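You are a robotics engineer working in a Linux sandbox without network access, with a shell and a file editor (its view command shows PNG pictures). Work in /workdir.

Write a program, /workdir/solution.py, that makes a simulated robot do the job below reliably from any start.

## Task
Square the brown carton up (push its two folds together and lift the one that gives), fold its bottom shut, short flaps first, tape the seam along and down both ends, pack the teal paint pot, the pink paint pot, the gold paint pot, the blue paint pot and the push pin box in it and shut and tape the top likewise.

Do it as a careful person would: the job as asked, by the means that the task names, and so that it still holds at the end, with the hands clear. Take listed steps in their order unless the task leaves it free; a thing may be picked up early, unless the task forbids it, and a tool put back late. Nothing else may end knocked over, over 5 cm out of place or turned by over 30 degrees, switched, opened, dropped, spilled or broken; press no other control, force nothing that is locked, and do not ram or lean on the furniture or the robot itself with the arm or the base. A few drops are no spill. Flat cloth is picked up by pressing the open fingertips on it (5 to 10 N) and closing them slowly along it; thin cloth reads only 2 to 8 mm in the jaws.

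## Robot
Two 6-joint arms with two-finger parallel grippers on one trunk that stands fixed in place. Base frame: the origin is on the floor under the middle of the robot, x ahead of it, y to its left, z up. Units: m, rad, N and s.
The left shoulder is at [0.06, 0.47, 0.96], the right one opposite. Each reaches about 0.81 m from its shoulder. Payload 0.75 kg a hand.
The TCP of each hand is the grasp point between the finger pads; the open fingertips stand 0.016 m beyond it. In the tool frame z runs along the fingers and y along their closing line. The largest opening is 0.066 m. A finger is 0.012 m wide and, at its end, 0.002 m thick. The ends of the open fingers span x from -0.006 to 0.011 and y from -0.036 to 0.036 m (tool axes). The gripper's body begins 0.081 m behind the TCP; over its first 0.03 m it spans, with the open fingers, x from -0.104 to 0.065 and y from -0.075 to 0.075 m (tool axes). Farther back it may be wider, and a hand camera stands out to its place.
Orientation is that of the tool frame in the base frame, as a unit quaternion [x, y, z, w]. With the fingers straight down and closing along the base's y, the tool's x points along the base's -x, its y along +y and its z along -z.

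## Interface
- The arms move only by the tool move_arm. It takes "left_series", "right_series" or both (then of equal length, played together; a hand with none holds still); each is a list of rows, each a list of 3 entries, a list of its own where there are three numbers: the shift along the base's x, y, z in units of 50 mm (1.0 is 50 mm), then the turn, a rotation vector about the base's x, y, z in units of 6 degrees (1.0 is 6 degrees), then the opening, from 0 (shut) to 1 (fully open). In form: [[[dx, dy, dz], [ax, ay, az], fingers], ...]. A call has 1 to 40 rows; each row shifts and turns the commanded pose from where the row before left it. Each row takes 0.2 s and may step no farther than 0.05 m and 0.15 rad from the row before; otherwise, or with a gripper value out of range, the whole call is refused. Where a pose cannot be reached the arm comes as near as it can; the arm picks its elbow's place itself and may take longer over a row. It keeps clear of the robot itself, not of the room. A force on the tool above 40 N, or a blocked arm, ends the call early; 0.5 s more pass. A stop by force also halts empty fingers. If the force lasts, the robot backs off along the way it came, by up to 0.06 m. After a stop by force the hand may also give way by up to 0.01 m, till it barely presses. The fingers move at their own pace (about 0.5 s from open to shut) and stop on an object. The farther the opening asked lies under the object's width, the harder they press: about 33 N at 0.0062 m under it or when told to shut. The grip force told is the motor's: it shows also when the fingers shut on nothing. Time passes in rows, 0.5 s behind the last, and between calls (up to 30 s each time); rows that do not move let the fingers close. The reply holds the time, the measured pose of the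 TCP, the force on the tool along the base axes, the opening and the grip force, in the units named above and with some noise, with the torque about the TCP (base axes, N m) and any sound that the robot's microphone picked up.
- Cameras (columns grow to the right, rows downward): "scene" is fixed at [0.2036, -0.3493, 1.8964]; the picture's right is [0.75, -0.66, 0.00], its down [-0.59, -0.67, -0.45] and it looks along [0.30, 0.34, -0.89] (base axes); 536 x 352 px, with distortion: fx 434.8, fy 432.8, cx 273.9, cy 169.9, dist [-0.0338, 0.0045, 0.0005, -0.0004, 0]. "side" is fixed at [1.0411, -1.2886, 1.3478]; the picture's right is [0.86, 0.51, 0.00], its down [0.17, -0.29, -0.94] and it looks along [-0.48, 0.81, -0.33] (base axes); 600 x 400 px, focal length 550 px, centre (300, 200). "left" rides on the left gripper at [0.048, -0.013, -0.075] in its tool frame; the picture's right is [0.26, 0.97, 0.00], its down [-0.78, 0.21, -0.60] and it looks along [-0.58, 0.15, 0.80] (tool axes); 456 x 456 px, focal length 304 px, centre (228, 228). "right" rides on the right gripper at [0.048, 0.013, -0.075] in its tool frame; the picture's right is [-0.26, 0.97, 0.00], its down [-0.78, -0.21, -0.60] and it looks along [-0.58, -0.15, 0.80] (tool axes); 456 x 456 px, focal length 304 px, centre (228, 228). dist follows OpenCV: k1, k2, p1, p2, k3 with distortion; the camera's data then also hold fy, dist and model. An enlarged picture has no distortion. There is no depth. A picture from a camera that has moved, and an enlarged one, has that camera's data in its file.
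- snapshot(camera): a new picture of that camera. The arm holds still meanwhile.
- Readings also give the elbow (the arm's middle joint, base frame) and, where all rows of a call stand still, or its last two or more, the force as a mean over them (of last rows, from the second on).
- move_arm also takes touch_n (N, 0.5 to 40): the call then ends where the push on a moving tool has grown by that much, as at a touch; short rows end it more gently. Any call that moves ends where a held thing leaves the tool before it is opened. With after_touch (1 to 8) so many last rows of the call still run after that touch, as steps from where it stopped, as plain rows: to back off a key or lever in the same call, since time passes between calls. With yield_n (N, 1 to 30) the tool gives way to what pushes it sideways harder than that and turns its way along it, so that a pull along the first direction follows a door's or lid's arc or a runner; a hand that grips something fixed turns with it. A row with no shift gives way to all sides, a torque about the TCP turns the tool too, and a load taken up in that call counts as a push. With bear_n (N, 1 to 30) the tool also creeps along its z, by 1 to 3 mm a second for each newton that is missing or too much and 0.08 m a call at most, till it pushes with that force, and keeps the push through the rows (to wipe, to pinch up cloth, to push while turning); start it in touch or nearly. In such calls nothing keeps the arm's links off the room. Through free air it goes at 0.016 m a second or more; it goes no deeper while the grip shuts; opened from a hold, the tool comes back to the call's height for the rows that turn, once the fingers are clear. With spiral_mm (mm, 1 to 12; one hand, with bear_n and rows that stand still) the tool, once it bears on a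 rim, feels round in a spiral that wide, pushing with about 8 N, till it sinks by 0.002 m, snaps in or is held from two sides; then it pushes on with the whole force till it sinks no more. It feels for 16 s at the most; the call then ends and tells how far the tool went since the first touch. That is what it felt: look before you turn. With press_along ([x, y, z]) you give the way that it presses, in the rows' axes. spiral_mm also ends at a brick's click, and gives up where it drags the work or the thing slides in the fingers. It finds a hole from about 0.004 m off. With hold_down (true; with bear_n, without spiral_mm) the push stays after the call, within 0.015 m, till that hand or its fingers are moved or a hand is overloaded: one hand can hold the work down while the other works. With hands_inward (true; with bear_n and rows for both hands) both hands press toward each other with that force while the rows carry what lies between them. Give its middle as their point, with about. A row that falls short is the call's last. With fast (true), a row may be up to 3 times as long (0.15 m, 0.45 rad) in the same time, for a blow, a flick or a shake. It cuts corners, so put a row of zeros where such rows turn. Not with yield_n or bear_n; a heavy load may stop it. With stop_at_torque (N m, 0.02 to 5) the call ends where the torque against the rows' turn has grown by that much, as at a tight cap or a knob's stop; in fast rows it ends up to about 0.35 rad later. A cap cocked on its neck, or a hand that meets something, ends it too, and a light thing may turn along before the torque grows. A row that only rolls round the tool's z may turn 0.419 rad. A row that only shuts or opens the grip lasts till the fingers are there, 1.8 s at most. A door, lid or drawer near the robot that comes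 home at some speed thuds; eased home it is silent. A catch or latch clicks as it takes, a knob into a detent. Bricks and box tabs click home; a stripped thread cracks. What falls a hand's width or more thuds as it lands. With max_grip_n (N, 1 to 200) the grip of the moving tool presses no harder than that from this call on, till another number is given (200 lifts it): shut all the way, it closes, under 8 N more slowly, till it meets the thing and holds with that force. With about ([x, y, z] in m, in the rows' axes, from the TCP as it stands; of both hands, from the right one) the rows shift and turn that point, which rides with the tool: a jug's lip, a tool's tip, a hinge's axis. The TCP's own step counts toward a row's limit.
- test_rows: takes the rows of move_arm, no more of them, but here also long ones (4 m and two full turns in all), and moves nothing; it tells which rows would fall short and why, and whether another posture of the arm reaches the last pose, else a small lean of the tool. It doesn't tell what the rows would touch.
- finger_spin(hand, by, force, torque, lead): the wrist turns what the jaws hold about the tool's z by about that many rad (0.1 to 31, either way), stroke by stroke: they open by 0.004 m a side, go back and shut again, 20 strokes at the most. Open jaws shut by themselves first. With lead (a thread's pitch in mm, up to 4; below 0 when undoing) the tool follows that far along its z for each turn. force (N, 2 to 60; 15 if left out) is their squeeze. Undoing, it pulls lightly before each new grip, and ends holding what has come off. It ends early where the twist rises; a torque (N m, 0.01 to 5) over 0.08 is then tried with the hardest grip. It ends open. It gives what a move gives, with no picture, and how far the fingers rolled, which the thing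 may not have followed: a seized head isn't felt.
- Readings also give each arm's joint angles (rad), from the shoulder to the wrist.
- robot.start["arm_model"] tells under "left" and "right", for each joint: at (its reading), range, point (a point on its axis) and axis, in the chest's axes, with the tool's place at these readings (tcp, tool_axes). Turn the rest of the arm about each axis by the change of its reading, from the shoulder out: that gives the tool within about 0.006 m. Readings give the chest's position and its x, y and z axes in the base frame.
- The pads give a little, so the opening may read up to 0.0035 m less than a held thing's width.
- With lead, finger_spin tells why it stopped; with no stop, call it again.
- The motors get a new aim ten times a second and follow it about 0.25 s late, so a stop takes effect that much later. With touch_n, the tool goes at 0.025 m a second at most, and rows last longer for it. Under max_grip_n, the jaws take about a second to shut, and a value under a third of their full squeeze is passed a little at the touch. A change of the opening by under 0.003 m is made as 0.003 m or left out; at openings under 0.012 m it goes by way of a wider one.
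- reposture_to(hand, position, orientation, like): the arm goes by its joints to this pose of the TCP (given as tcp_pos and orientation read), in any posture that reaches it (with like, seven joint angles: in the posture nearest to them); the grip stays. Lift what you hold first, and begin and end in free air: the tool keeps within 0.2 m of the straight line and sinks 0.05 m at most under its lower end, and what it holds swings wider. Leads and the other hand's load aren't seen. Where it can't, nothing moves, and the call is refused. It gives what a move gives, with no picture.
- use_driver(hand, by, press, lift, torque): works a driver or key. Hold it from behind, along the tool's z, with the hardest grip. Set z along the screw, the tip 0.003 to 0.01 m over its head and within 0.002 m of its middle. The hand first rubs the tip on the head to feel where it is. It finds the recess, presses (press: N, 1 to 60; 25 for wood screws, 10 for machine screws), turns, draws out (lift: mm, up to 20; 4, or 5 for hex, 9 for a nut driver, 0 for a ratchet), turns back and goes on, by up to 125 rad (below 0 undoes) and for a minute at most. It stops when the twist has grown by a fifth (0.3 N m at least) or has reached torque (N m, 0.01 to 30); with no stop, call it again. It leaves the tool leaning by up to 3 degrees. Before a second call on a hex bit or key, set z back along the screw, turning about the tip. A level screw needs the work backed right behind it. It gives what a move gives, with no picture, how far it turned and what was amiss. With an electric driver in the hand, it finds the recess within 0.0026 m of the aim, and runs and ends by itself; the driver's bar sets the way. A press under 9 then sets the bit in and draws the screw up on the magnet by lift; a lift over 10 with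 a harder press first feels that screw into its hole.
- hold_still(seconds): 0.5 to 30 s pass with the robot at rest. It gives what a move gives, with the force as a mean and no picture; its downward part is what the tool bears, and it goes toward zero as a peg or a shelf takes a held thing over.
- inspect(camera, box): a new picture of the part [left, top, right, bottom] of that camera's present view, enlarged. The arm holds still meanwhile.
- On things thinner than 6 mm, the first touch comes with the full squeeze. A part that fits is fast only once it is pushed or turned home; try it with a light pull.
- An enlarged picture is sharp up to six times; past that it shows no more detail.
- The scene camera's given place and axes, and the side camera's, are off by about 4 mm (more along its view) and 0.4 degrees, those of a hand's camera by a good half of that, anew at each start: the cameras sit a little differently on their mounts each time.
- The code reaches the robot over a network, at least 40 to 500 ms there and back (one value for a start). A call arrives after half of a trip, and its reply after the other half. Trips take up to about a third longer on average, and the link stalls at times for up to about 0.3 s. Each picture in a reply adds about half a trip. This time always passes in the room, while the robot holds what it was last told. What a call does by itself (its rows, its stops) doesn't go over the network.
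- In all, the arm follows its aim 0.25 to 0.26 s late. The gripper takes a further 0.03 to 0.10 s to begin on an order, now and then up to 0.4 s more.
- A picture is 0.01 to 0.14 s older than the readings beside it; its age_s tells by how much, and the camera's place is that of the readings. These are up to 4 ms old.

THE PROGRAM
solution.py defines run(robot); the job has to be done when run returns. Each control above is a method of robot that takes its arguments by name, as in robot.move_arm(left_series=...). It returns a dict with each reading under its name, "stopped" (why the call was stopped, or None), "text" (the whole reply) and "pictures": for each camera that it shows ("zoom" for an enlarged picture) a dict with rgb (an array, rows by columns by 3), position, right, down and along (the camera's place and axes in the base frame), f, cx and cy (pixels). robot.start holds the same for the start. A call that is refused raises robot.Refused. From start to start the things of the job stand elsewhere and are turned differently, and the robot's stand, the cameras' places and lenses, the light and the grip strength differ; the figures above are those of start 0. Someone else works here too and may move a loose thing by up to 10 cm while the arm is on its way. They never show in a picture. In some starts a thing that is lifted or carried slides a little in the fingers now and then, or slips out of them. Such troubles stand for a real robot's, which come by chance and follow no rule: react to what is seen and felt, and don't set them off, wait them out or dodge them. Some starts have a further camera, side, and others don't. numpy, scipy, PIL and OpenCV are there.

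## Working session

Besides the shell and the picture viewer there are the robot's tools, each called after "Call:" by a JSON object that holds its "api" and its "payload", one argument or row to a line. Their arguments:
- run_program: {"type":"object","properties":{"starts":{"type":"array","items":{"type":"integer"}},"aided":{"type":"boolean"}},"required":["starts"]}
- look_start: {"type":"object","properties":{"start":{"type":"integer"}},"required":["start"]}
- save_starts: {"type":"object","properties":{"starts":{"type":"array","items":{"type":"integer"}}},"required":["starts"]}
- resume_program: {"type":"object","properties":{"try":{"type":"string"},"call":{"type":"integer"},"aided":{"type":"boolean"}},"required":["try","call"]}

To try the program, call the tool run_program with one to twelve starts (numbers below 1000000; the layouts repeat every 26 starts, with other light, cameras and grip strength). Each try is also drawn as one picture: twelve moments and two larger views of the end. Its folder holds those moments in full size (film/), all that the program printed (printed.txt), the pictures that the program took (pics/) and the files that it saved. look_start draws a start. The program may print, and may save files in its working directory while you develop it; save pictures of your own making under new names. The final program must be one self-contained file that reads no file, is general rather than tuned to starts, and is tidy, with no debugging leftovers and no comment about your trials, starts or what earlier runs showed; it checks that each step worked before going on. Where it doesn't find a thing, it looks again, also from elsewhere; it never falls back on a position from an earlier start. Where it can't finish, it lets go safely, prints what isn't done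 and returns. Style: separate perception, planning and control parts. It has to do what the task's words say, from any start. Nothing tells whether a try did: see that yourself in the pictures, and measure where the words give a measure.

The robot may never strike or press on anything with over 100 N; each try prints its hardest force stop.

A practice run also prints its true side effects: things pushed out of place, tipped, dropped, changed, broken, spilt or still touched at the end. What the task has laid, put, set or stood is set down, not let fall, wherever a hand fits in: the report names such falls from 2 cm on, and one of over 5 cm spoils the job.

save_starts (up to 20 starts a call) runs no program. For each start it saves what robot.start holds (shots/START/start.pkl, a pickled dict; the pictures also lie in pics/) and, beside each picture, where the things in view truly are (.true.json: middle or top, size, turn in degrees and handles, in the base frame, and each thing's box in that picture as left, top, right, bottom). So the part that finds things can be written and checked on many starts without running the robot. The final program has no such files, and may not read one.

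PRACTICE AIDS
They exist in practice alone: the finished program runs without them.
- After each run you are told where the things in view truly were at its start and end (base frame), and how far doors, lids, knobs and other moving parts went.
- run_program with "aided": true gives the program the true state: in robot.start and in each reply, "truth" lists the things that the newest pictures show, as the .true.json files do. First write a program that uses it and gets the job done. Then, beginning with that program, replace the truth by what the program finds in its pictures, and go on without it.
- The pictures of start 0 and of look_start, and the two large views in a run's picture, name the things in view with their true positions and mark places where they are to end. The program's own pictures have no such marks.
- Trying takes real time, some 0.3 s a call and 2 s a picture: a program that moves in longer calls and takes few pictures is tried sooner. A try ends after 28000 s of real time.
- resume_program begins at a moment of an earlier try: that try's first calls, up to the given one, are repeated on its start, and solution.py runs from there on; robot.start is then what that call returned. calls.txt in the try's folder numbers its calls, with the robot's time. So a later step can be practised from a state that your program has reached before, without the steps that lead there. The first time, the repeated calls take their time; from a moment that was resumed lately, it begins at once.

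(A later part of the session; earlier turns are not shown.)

```bash
cd /workdir; wc -l src/*.py; cat src/j_job.py
```

```text
   268 src/a_geometry.py
   159 src/b_things.py
   187 src/c_vision.py
   119 src/d_finding.py
   219 src/e_planning.py
   343 src/f_steps.py
   252 src/g_control.py
   248 src/h_worker.py
   134 src/i_items.py
   573 src/j_job.py
    15 src/k_run.py
  2517 total


# ======================================================================================
# Control: the steps of the job
# ======================================================================================

CLAMP = 10.0
RELEASE_OPENING = 0.061
ALL_FLAPS = {(wall, end): 0.06 for wall in WALLS for end in (BOTTOM, TOP)}
BOTTOM_FLAPS = [(wall, BOTTOM) for wall in WALLS]


class Job(Handler):

    def __init__(self, robot):
        super().__init__(robot)
        self.gun_place, self.gun_left, self.gun_seen, self.taped = None, None, None, set()

    def make_room(self):
        start = self.carton.wall_frame("front")
        gap = start.gap_to(flat_carton(*FLAT_PLACE, self.world.table).wall_frame("front"))
        swept = [cuboid((-0.105, -0.01, -0.124), (0.255, 0.1, 0.124), frame=start.moved(gap * share)) for share in (0.1, 0.4, 0.7, 1)]
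        self.clear_space(WORK_SPACE + swept)

    def lay_straight(self):
        """Slides the flat carton to where both hands get at its folds."""
        goal = flat_carton(*FLAT_PLACE, self.world.table)

        def slide():
            ways = self.approach(CARTON, lambda: self.plan_both(
                lambda hand: sliding_ways(self.carton, goal, hand), 0, ["table"], [CARTON]), 0)
            self.rig.follow({arm: way[:1] for arm, way in ways.items()})
            self.rig.press({arm: -UP * 6 for arm in ways})
            self.rig.follow({arm: way[1:-1] for arm, way in ways.items()}, 0.008)
            self.rig.press({arm: NO_PUSH for arm in ways})
            self.rig.follow({arm: way[-1:] for arm, way in ways.items()})
            self.world.put(goal)
            self.look_again(CARTON, *self.arms)

        self.persist("laying the carton straight", lambda: self.carton.is_near(goal.pose, 0.02, rad(4)), slide)

    def open_out(self):
        """Pushes the two folds together and lifts the one that gives."""
        slants = itertools.cycle(np.radians((39, 34, 42)))

        def squeeze():
            self.lay_straight()
            slant = next(slants)
            ways = self.approach(CARTON, lambda: self.plan_both(
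                lambda hand: [(0, fold_way(self.carton, hand, slant))], FOLD_OPENING, ["table"], [CARTON], EITHER_ROLL[:1]), FOLD_OPENING)
            flat, across = self.carton, self.carton.wall_frame("front").R[:, 0]
            self.rig.follow({arm: way[:1] for arm, way in ways.items()}, 0.012)
            self.rig.follow({arm: way[1:2] for arm, way in ways.items()}, 0.004, pushes={arm: -UP * 2 for arm in ways})
            self.rig.press({self.left: -UP * 7})
            went = level(self.rig.bear({self.right: -across * 5 - UP * 2})[self.right])
            self.rig.press({self.left: across * 9 - UP * 7, self.right: -across * 9 - UP})
            ways[self.right] = [pose.shifted(went) for pose in ways[self.right]]
            for reached, corner in enumerate(SQUARING[1:], 2):
                force = np.interp(corner, (rad(16), rad(42)), (15, 3))
                self.rig.follow({arm: [way[reached]] for arm, way in ways.items()}, 0.005,
                                pushes={self.left: across * force - UP * 7, self.right: -across * force})
                if rad(20) < corner < rad(50) and not -0.016 < self.rig.spread() < 0.007:
                    break
            self.rig.wait(2)
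            self.rig.follow({arm: way[reached:0:-1][:5] for arm, way in ways.items()}, pushes={arm: NO_PUSH for arm in ways})
            self.rig.follow({self.left: [self.left.target.shifted(UP * 0.03 - across * 0.03)],
                             self.right: [self.right.target.shifted(UP * 0.01 + across * 0.05)]})
            self.world.put(flat.changed(corner=rad(32)))
            self.look_again(CARTON, *self.arms, corner=0.15, or_else=[flat])

        self.persist("opening the carton out", lambda: self.carton.corner > rad(22), squeeze, 5)

    def stand_up(self):
        """Lifts the carton by its upper bottom flap and stands it on its open top."""
        def lift():
            self.park(self.left)
            pinch, lifted, over, landing, end, clear = self.approach(CARTON, lambda: {
                self.right: self.plan(self.right, raising_ways(self.carton), RAISE_OPENING, without=[CARTON])}, RAISE_OPENING)[self.right]
            lying = self.carton
            self.rig.follow({self.right: [pinch]})
            self.right.opening = 0
            self.rig.follow({self.right: [pinch, lifted]}, 0.03)
            self.rig.wait(3)
            self.rig.follow({self.right: [over]})
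            self.rig.follow({self.right: [landing, end]}, 0.006)
            self.rig.grip({self.right: PINCH_OPENING})
            self.rig.follow({self.right: [clear]})
            self.world.put(standing_carton(*STAND_PLACE, self.world.table, HUNG_CORNER))
            self.look_again(CARTON, self.right, corner=0.2, flaps=ALL_FLAPS, or_else=[lying])

        self.persist("standing the carton up", lambda: self.carton.pose.R[2, 2] > 0.9, lift)

    def steer(self, walls, place, bends=()):
        """Takes the carton by two opposite upright flaps, bends it to some corner angles and carries it to a place."""
        def plan():
            cartons = carried(self.carton, place, bends)
            return self.plan_both(lambda hand: steering_ways(cartons, wall_for(cartons[-1], walls, hand)), PINCH_OPENING, without=[CARTON])

        ways = self.approach(CARTON, plan, PINCH_OPENING, corner=0.05, flaps=ALL_FLAPS)
        self.rig.follow({arm: way[:1] for arm, way in ways.items()})
        self.rig.grip({arm: 0 for arm in ways})
        self.rig.follow({arm: way[1:-1] for arm, way in ways.items()}, 0.012, 0.06)
        self.rig.grip({arm: PINCH_OPENING for arm in ways})
        self.rig.follow({arm: way[-1:] for arm, way in ways.items()})
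        pinched = [(wall, self.carton.upper_end) for wall in walls]
        self.world.put(carried(self.carton, place, bends)[-1].changed(flaps={flap: 0.6 * self.carton.flaps[flap] for flap in pinched}))
        self.look_again(CARTON, *self.arms, corner=0.12, flaps={**ALL_FLAPS, **dict.fromkeys(pinched, 0.12)})

    def clamp(self, paths):
        """Clamps the carton between the hands and leads it through the first row of states from `paths()` that they can follow."""
        def plan():
            for states[:] in paths():
                with contextlib.suppress(NoWay):
                    return self.plan_both(lambda hand: clamping_ways(states, wall_for(states[0], LONG_WALLS, hand)), FULL_OPENING, without=[CARTON])
            raise NoWay("the hands cannot get at the carton's walls")

        def squeeze(carton, down=0):
            return {arm: carton.wall_frame(wall_for(states[0], LONG_WALLS, arm.hand)).R[:, 1] * CLAMP - UP * down for arm in self.arms}

        states = []
        ways = self.approach(CARTON, plan, FULL_OPENING, corner=0.02)
        self.rig.follow({arm: way[:1] for arm, way in ways.items()}, 0.008)
        self.rig.follow({arm: way[1:2] for arm, way in ways.items()}, 0.002, pushes=squeeze(states[0]))
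        for i, carton in enumerate(states[1:], 2):
            self.rig.follow({arm: [way[i]] for arm, way in ways.items()}, 0.01, 0.07, squeeze(carton, 2 * (carton is states[-1])))
            if self.rig.spread() < -0.02:
                raise Trouble("the carton is no longer between the hands")
        self.rig.press({arm: NO_PUSH for arm in ways})
        self.rig.follow({arm: way[-1:] for arm, way in ways.items()})
        self.world.put(states[-1])
        self.look_again(CARTON, *self.arms, corner=0.03, flaps={(wall, self.carton.upper_end): 0.1 for wall in WALLS})

    def bring_to(self, place, within=0.015):
        """Brings the carton to a place (x, y, yaw), unless it is there: by its upper long flaps while these stand up."""
        def there():
            pose = self.carton.pose
            return np.linalg.norm(pose.p[:2] - place[:2]) < within and abs(wrap(2 * (pose.yaw - place[2]))) / 2 < within * 5

        def move():
            if max(self.upper_flaps(LONG_WALLS)) < COVERING:
                self.steer(LONG_WALLS, place)
            else:
                self.clamp(lambda: (slid_to(self.carton.slid(0, 0, skew), place) for skew in np.radians((0, 6, 12, 18, 26))))

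        self.persist("moving the carton", there, move)

    def square_up(self):
        """Opens the flat carton out, stands it up and bends it past square, so that it keeps its shape."""
        self.make_room()
        self.open_out()
        self.stand_up()
        self.persist("bending the carton square", lambda: abs(self.carton.corner - np.pi / 2) < rad(8),
                     lambda: self.steer(SHORT_WALLS, FOLD_PLACE, np.radians((151 if self.carton.corner < np.pi / 2 else 70, 90))))

    # Folding

    def push_flaps(self, ways, pushes, steps):
        """Drives hands through some steps of their ways, each pushing along its own row of directions."""
        for i in steps:
            lag = self.rig.drive({arm: ways[arm][i] for arm in pushes}, {arm: pushes[arm][i] for arm in pushes}, 12)
            if lag > 0.009:
                raise Trouble("the flaps jam")

    def let_spring(self, ways, farthest):
        """Takes the hands back along their ways, and sees how far the flaps, which were bent so far, have sprung back."""
        self.rig.press({arm: NO_PUSH for arm in ways})
        count = min(map(len, ways.values())) * 2 // 3
        self.rig.follow({arm: way[::-1][:count] + [way[-count].shifted(UP * 0.07)] for arm, way in ways.items()})
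        end = self.carton.upper_end
        self.world.put(self.carton.changed(flaps={(wall, end): sprung_back(angle) for wall, angle in farthest.items()}))
        self.look_again(CARTON, *self.arms, corner=0.03, flaps={(wall, end): 0.25 for wall in WALLS})

    def fold_pair(self, walls, farthest):
        """Pushes two opposite upper flaps at once, inward or outward as far as an angle.

        The fingertips push nearly straight across them: if they slid on them, the carton would shear flat.
        """
        moving = [(wall, self.carton.upper_end) for wall in walls]
        angles = folding_angles(self.carton, walls, farthest)
        ways = self.approach(CARTON, lambda: self.plan_both(
            lambda hand: folding_ways(self.carton, wall_for(self.carton, walls, hand), angles), 0, walls, moving),
            0, corner=0.03, flaps={flap: 0.1 for flap in moving})
        self.rig.follow({arm: way[:1] for arm, way in ways.items()}, 0.012)
        pushes = {arm: folding_pushes(self.carton, wall_for(self.carton, walls, arm.hand), angles, 0.2) for arm in ways}
        self.push_flaps(ways, pushes, range(1, len(angles)))
        self.let_spring(ways, {wall: farthest for wall in walls})

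    def press_shut(self, arm, bracing=None):
        """Pushes the long flap on a hand's side shut and holds it. Gives that way. The other hand may brace the carton."""
        wall, other = wall_for(self.carton, LONG_WALLS, arm.hand), self.rig.other(arm)
        flap, angles = (wall, self.carton.upper_end), folding_angles(self.carton, [wall], np.pi / 2)
        way = self.approach(CARTON, lambda: {arm: self.plan(
            arm, folding_ways(self.carton, wall, angles), 0, WALLS, [(each, flap[1]) for each in SHORT_WALLS + (wall,)], other.balls)},
            0, flaps={flap: 0.2})[arm]
        self.rig.follow({arm: way[:1]}, 0.012)
        pushes = {arm: folding_pushes(self.carton, wall, angles, 0.6)}
        if bracing is not None:
            pushes[other] = [bracing] * len(way)
        self.push_flaps({arm: way, other: [other.target] * len(way)}, pushes, range(1, len(way)))
        self.rig.press({**dict.fromkeys(pushes, NO_PUSH), arm: -UP * 12}, 6)
        self.world.put(self.carton.changed(flaps={flap: np.pi / 2}))
        return way

    def fold_long_flaps(self):
        """The left hand rolls one long flap over while the right holds the short ones down, and then shuts the other."""
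        end, left, right = self.carton.upper_end, self.left, self.right
        first, second = (wall_for(self.carton, LONG_WALLS, hand) for hand in HANDS)
        moving = [(wall, end) for wall in SHORT_WALLS + (first,)]

        def plan():
            angles = np.linspace(self.carton.flaps[first, end], ROLLED, 7)
            return self.plan_both(lambda hand: rolling_ways(self.carton, first, angles) if hand == "left"
                                  else holding_ways(self.carton, second, len(angles)), (ROLL_OPENING, FULL_OPENING), SHORT_WALLS, moving)

        ways = self.approach(CARTON, plan, (ROLL_OPENING, FULL_OPENING), corner=0.03, flaps={(wall, end): 0.1 for wall in WALLS})
        self.rig.follow({left: ways[left][:1]}, 0.012)
        self.rig.grip({left: 0})
        self.rig.drive({right: ways[right][0]}, {right: -UP}, 8)
        self.rig.follow({left: ways[left][1:-1]}, 0.006)
        self.rig.follow({right: ways[right][-1:]}, pushes={right: NO_PUSH})
        self.world.put(self.carton.changed(flaps={**dict.fromkeys(moving, rad(88)), (first, end): ROLLED}))
        shutting = self.press_shut(right, self.carton.wall_frame(first).R[:, 1])
        self.rig.grip({left: ROLL_OPENING / 2})
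        self.rig.follow({left: ways[left][-1:]})
        self.world.put(self.carton.changed(flaps={(first, end): sprung_back(ROLLED)}))
        return {right: shutting}

    def fold_shut(self):
        """Folds the upper flaps, the short ones first. Over the packed things these cannot be bent as far."""
        def short_flaps():
            self.bring_to(FOLD_PLACE)
            self.fold_pair(SHORT_WALLS, rad(128 if self.world.packed else 142))

        def long_flaps():
            self.bring_to(WORK_PLACE)
            angles = dict(zip(self.arms, self.upper_flaps(wall_for(self.carton, LONG_WALLS, hand) for hand in HANDS)))
            ways = self.fold_long_flaps() if max(angles.values()) < COVERING else {}
            for arm in sorted(set(self.arms) - set(ways), key=angles.get, reverse=True):
                ways[arm] = self.press_shut(arm)
            self.let_spring(ways, dict.fromkeys(LONG_WALLS, np.pi / 2))

        self.clear_space(WORK_SPACE)
        self.persist("folding the short flaps", lambda: min(self.upper_flaps(SHORT_WALLS)) > rad(64)
                     or max(self.upper_flaps(LONG_WALLS)) > COVERING, short_flaps)
        self.persist("folding the long flaps", lambda: min(self.upper_flaps(LONG_WALLS)) > FOLDED, long_flaps)

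    def turn_over(self):
        """Rolls the carton over in the air and sets it down on its bottom."""
        def paths():
            for skew, sense in itertools.product(np.radians((6, 12, 0, 18)), (1, -1)):
                yield overturned(self.carton.slid(0, 0, skew), self.world.table, sense)

        def roll_over():
            self.bring_to(WORK_PLACE, 0.05)
< truncated lines 268-301 >
...plan(arm, packing_ways(self.carton, name, arm.hold), RELEASE_OPENING, ["table"], BOTTOM_FLAPS, least=0.001, rolls=AS_GIVEN)}

        try:
            grip, = self.approach(name, pick, FULL_OPENING)[arm]
        except NoWay:
            return self.shift_item(name, WORK_SPACE + self.world[name].boxes())
        self.take(arm, name, grip)
        self.rig.follow({arm: [grip.shifted(UP * 0.06)]})
        arm.check_hold()
        self.travel(arm, lower()[arm][0])
        self.look_at_load(arm)
        down, = self.approach(CARTON, lower, 0, flaps={(wall, TOP): 0.04 for wall in WALLS})[arm]
        above = arm.target
        try:
            self.rig.follow({arm: [above.moved(above.gap_to(down) * 0.7)]})
            self.rig.settle(arm)
            self.rig.follow({arm: [down]}, 0.008, pushes={arm: -UP * 1.5})
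            if arm.pose.p[2] - down.p[2] > 0.012:
                raise Trouble(f"the {name} does not reach the carton's floor")
            self.release(arm, RELEASE_OPENING, self.carton.floor.p[2])
        finally:
            self.rig.follow({arm: [above]}, pushes={arm: NO_PUSH})
        self.look_inside(arm, name)

    def nudge(self, name):
        pot = self.world[name]
        arm = self.left if pot.pose.p[1] < self.carton.pose.p[1] else self.right
        self.park(self.rig.other(arm))
        start, end, above = self.approach(CARTON, lambda: {arm: self.plan(
            arm, nudging_ways(self.carton, self.world[name]), 0, ["table", name], BOTTOM_FLAPS, least=0)}, 0)[arm]
        try:
            self.rig.follow({arm: [start]})
            self.rig.settle(arm)
            self.rig.grip({arm: FULL_OPENING})
            self.rig.follow({arm: [end]}, 0.005, pushes={arm: unit(end.p - start.p)})
        finally:
            arm.opening = 0.04
            self.rig.follow({arm: [start, above]}, pushes={arm: NO_PUSH})
        along = self.carton.floor.inverse()(self.world[name].pose.p)[0]
        self.world.put(self.world[name].slid(*self.carton.floor.R[:2, 0] * (math.copysign(POT_CORNER, along) - along), 0))
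        self.look_inside(arm, name)

    def open_wide(self):
        """Sees to it that the carton stands at its place for packing, with its long flaps bent outward."""
        self.bring_to(PACK_PLACE, 0.03)
        self.persist("bending the long flaps outward", lambda: max(self.upper_flaps(LONG_WALLS)) < rad(-14),
                     lambda: self.fold_pair(LONG_WALLS, rad(-47)))

    def pack(self):
        def put_in():
            self.open_wide()
            self.put_in(name)

        for name in ITEMS:
            self.persist(f"packing the {name}", lambda: self.carton.holds(self.world[name]), put_in, 5)
            self.world.packed.add(name)
            if name in POTS:
                self.persist(f"pushing the {name} into its corner", lambda: abs(self.carton.floor.inverse()(
                    self.world[name].pose.p)[0]) > POT_CORNER - 0.009, lambda: self.nudge(name))

    # Taping

    def take_gun(self):
        """Grips the gun's handle lightly, so that the gun swings nose down as it is raised, and then firmly."""
        arm = self.right
        way = self.approach(GUN, lambda: {arm: self.plan(
            arm, raising_gun_ways(self.world[GUN]), GUN_OPENING, ["table"], [GUN], rolls=AS_GIVEN)}, GUN_OPENING)[arm]
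        lying = self.world[GUN].pose
        if self.gun_place is None or self.gun_left is not None and np.linalg.norm(lying.p - self.gun_left) > 0.025:
            self.gun_place = lying
        self.gun_left = None
        self.rig.follow({arm: [way[0].shifted(UP * 0.009)]}, 0.012)
        for opening in (0.038, 0.03, 0.03):
            self.rig.grip({arm: opening})
            self.rig.touch_down(arm)
            self.rig.grip({arm: 0}, 30)
            if arm.width < DEEP_GRIP:
                break
        if not (fits_in(GUN, arm.width) and arm.width < DEEP_GRIP):
            raise Trouble("the fingers did not shut deep round the gun's handle")
        way = [pose.shifted(UP * (arm.pose.p[2] - way[0].p[2])) for pose in way]
        self.rig.grip({arm: 0}, 10)
        self.rig.follow({arm: way[1:-1]}, 0.012, pushes={arm: UP * 2})
        self.rig.grip({arm: 0})
        arm.take_up(GUN, GUN_HOLD)
        self.rig.follow({arm: way[-1:]}, 0.012, pushes={arm: NO_PUSH})
        self.gun_seen = GUN_HOLD
        self.track_gun(0.004)

    def track_gun(self, sliding=0.0007):
        """Follows how the gun rocks and swivels in the right hand's fingers, with that hand's own camera."""
        arm = self.right
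        arm.check_hold()
        view, last = self.rig.hand_view(arm), arm.pose @ self.gun_seen
        guesses = [Thing(GUN, last.turned(arm.pose.R[:, 1] * swivel, arm.pose.p)) for swivel in (0, 0.13, -0.13, 0.26, -0.26)]
        fits = [measure([view], guess, [], guess.slips_in(arm.pose, sliding, 0.06, 0.07)) for guess in guesses]
        gun, fit = max(fits, key=lambda fitted: fitted[1].matched)
        if fit.matched <= max(fits[0][1].matched + 5, 25):
            gun, fit = fits[0]
        if fit.matched > 15:
            seen = arm.pose.inverse() @ gun.pose
            arm.take_up(GUN, seen @ self.gun_seen.inverse() @ arm.hold)
            self.gun_seen = seen

    def look_at_gun(self, *views):
        """Measures the held gun from outside, with the scene camera and in some further views, which allows for the arm's errors."""
        arm = self.right
        self.track_gun()
        gun = Thing(GUN, arm.pose @ arm.hold)
        views = [view for view in views if view] + [self.rig.scene_view(gun.pose((0.03, 0, 0)), 0.22)]
        gun, fit = measure(views, gun, self.around(), gun.slips_in(arm.pose, 0.006, 0.03, 0.025))
        if fit.share > 0.4:
            arm.take_up(GUN, arm.pose.inverse() @ gun.pose)

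    def put_back(self, arm):
        """Sets the gun's nose down where it lay and lets it swing flat."""
        if arm.held != GUN:
            return super().put_back(arm)

        def plan():
            way = best_way(self.room(arm, touching=["table"]).carrying(NO_LOAD), lowering_gun_ways(self.gun_place, arm.hold), arm.goal, rolls=AS_GIVEN)
            if way is None:
                raise Trouble("the gun cannot be put back")
            return way

        self.track_gun()
        arm.take_up(GUN, self.gun_seen)
        self.travel(arm, plan()[0])
        self.look_at_gun()
        way = plan()
        self.travel(arm, way[0])
        self.rig.follow({arm: way[1:2]}, 0.008)
        arm.check_hold()
        arm.unload()
        self.rig.grip({arm: 0}, 10)
        self.rig.follow({arm: way[2:-1]}, 0.012)
        self.rig.grip({arm: GUN_OPENING})
        self.rig.follow({arm: way[-1:]})
        self.world.put(Thing(GUN, self.gun_place))
        self.gun_left = self.look_again(GUN, arm).pose.p

    def gun_balls(self, seam, places):
        """The balls that the right arm and the gun fill at some places of the seam."""
        arm = self.right
        q = arm.linkage.joints([seam.gun_at(place) @ arm.hold.inverse() for place in places])
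        if not joint_margin(q).min() > 0:
            raise Trouble("the gun cannot be led along the seam")
        middles, radii = arm.linkage.balls(q, arm.width, arm.load)
        return middles.reshape(-1, 3), np.tile(radii, len(q))

    def hover(self, seam, places):
        """Lifts the roller and leads it by some places, just clear of the carton, while the gun springs back or sinks."""
        arm = self.right
        for place in (places[0], *places):
            self.rig.follow({arm: [seam.gun_at(place, 0.008) @ arm.hold.inverse()]}, 0.006, pushes={arm: NO_PUSH})
            self.track_gun()

    def set_roller(self, seam, place, by_way_of):
        """Leads the roller by some places to another, and presses it on there."""
        self.hover(seam, by_way_of)
        self.rig.follow({self.right: [seam.gun_at(place) @ self.right.hold.inverse()]}, 0.003, pushes={self.right: seam.push(place)})

    def true_up(self, seam, place):
        """Lifts the roller, which has just been measured near a place, and sets it squarely on the seam. Gives its true place."""
        middle, _, onward = seam.at(place)
        place += (self.right.pose(self.right.contact) - middle) @ onward
        self.set_roller(seam, place, [place])
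        return place

    def roll_tape(self, seam, start, end):
        """Draws the pressed roller over a face of the carton, step by step from where it is found to be.

        What the camera misses of the gun's hold is corrected by where the face lies.
        """
        arm, pull, aside, sunk, place = self.right, 1.0, 0.0, 0.0, start
        (_, outward, onward), across = seam.at(start), seam.frame.R[:, 1]
        for _ in range(int((end - start) / 0.008) + 3):
            self.track_gun()
            gone = arm.pose(arm.contact) - seam.at(start)[0]
            place, sunk = max(place, start + gone @ onward), sunk - gone @ outward
            if sunk > 0.035:
                raise Trouble("the carton gives way under the roller")
            arm.take_up(GUN, arm.hold.shifted(-outward @ arm.pose.R * (gone @ outward)))
            if place > end - 0.004:
                return
            self.rig.follow({arm: [seam.gun_at(min(place + 0.016, end)) @ arm.hold.inverse()]}, 0.008,
                            pushes={arm: onward * pull + across * aside + seam.push(start)})
            pull = np.clip(pull + 0.4 * arm.missing(onward)[1], 0, 6)
            aside = np.clip(aside + 0.4 * arm.missing(across)[1], -2.5, 2.5)
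        raise Trouble("the gun sticks")

    def look_along(self, seam):
        """Measures the hanging gun with the left hand's camera, which looks along the seam."""
        roll = self.right.pose(self.right.hold((0.07, 0, 0)))
        self.look_at_gun(self.glance(self.left, roll, 0.3, 0.15, leaning(seam.frame.R[:, 0], rad(65))))

    def tape_stroke(self):
        """Holds the flaps shut with the left hand and draws the tape up the far end, along the seam and down the near end."""
        left, right, end = self.left, self.right, self.carton.upper_end
        flaps = [(wall, end) for wall in WALLS]
        seam = Seam(self.carton)
        self.travel(right, seam.gun_at(Seam.START, 0.045).shifted(UP * 0.02) @ right.hold.inverse())
        self.look_along(seam)
        astride = self.approach(CARTON, lambda: {left: self.plan(
            left, astride_ways(Seam(self.carton)), FULL_OPENING, WALLS, flaps, self.gun_balls(Seam(self.carton), (Seam.START, -0.12, Seam.CAUGHT)))},
            FULL_OPENING, flaps={(wall, end): 0.1 for wall in LONG_WALLS})[left]
        if min(self.upper_flaps(LONG_WALLS)) < FOLDED - rad(3) or np.linalg.norm(Seam(self.carton).frame.p - seam.frame.p) > 0.015:
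            raise Trouble("the carton does not stand ready for taping")
        self.rig.follow({left: astride}, 0.008, pushes={left: -UP * 8})
        self.rig.press({left: -UP * HOLD_DOWN})
        self.world.put(self.carton.changed(flaps=dict.fromkeys(flaps, np.pi / 2)))
        self.glimpse(CARTON, left, corner=0.02)
        seam = Seam(self.carton)
        self.set_roller(seam, Seam.START, [Seam.START - 0.008])
        self.roll_tape(seam, Seam.START, -Seam.WALL - 0.006)
        self.set_roller(seam, Seam.LANDING, np.linspace(-Seam.WALL, Seam.LANDING, 6))
        self.roll_tape(seam, Seam.LANDING, Seam.CAUGHT)

        self.rig.press({left: NO_PUSH})
        self.rig.follow({left: [backed(left.target, 0.04)]})
        self.look_along(seam)
        way = self.plan(left, side_hold_ways(seam), 0, WALLS, flaps, self.gun_balls(seam, (*np.linspace(Seam.CAUGHT, Seam.TIP, 5), Seam.FLAT, Seam.END)))
        self.travel(left, way[0], 0)
        self.rig.follow({left: way[1:]}, 0.008)
        self.rig.press({left: -UP * HOLD_DOWN})
        self.glimpse(CARTON, left)
        seam = Seam(self.carton)
        self.roll_tape(seam, self.true_up(seam, Seam.CAUGHT), Seam.TIP)
        self.hover(seam, np.linspace(Seam.TIP, Seam.FLAT, 5))
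        self.look_at_gun()
        self.set_roller(seam, Seam.WALL + 0.02, np.linspace(Seam.FLAT, Seam.WALL + 0.02, 5))
        self.roll_tape(seam, Seam.WALL + 0.02, Seam.WALL + 0.031)
        self.look_at_gun()
        self.roll_tape(seam, self.true_up(seam, Seam.WALL + 0.031), Seam.END)
        self.rig.follow({right: [seam.gun_at(Seam.END, 0.008) @ right.hold.inverse()]}, 0.004, pushes={right: NO_PUSH})
        self.rig.follow({right: [pose @ right.hold.inverse() for pose in seam.parting()]}, 0.012)
        self.rig.press({left: NO_PUSH})
        self.rig.follow({left: way[:1]})

    def tape_holds(self, arm):
        """Looks with a hand's camera at whether the tape lies along its half of the seam and down that end."""
        frame, side = Seam(self.carton).frame, -1 if arm is self.left else 1
        points = frame([(side * x, 0, 0) for x in np.arange(0, 0.1, 0.01)] + [(side * Seam.FLAT, 0, -z) for z in np.arange(0.015, 0.036, 0.004)])
        shown = tape_shown(self.rig.scene_view(frame.p, 0.2), points, frame.R[:, 1]) & (frame.p[2] - points[:, 2] < 0.005)
        for seed in range(3):
            view = self.glance(arm, frame((side * 0.09, 0, -0.02)), 0.3, 0.1 + 0.1 * seed, leaning(-side * frame.R[:, 0], rad(50)), seed)
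            if view is not None:
                shown |= tape_shown(view, points, frame.R[:, 1])
            if shown.all():
                break
        return shown.all()

    def tape(self):
        """Tapes the upper seam and puts the gun back."""
        end = self.carton.upper_end

        def attempt():
            self.fold_shut()
            self.bring_to(WORK_PLACE, 0.025)
            self.persist("taking the gun", lambda: self.right.held == GUN, self.take_gun, 4)
            self.tape_stroke()
            self.put_back(self.right)
            self.park()
            self.look_again(CARTON, flaps={(wall, end): 0.1 for wall in LONG_WALLS})
            for arm in self.arms:
                if min(self.upper_flaps(LONG_WALLS)) < rad(80) or not self.tape_holds(arm):
                    raise Trouble("the tape does not lie all along the seam and down both ends")
                self.park(arm)
            self.taped.add(end)

        self.persist("taping the seam", lambda: end in self.taped, attempt)

    def tidy_up(self):
        """Sees to it that the gun lies where it was found, and takes the hands away."""
        def replace():
            self.take_gun()
            self.put_back(self.right)

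        self.persist("putting the gun back", lambda: self.world[GUN].is_near(self.gun_place, 0.038, rad(24)), replace)
        self.park()

    def steps(self):
        return [("finding the things", self.survey), ("squaring the carton up", self.square_up),
                ("folding the bottom shut", self.fold_shut), ("taping the bottom", self.tape),
                ("turning the carton over", self.turn_over), ("packing", self.pack),
                ("folding the top shut", self.fold_shut), ("taping the top", self.tape), ("tidying up", self.tidy_up)]
```

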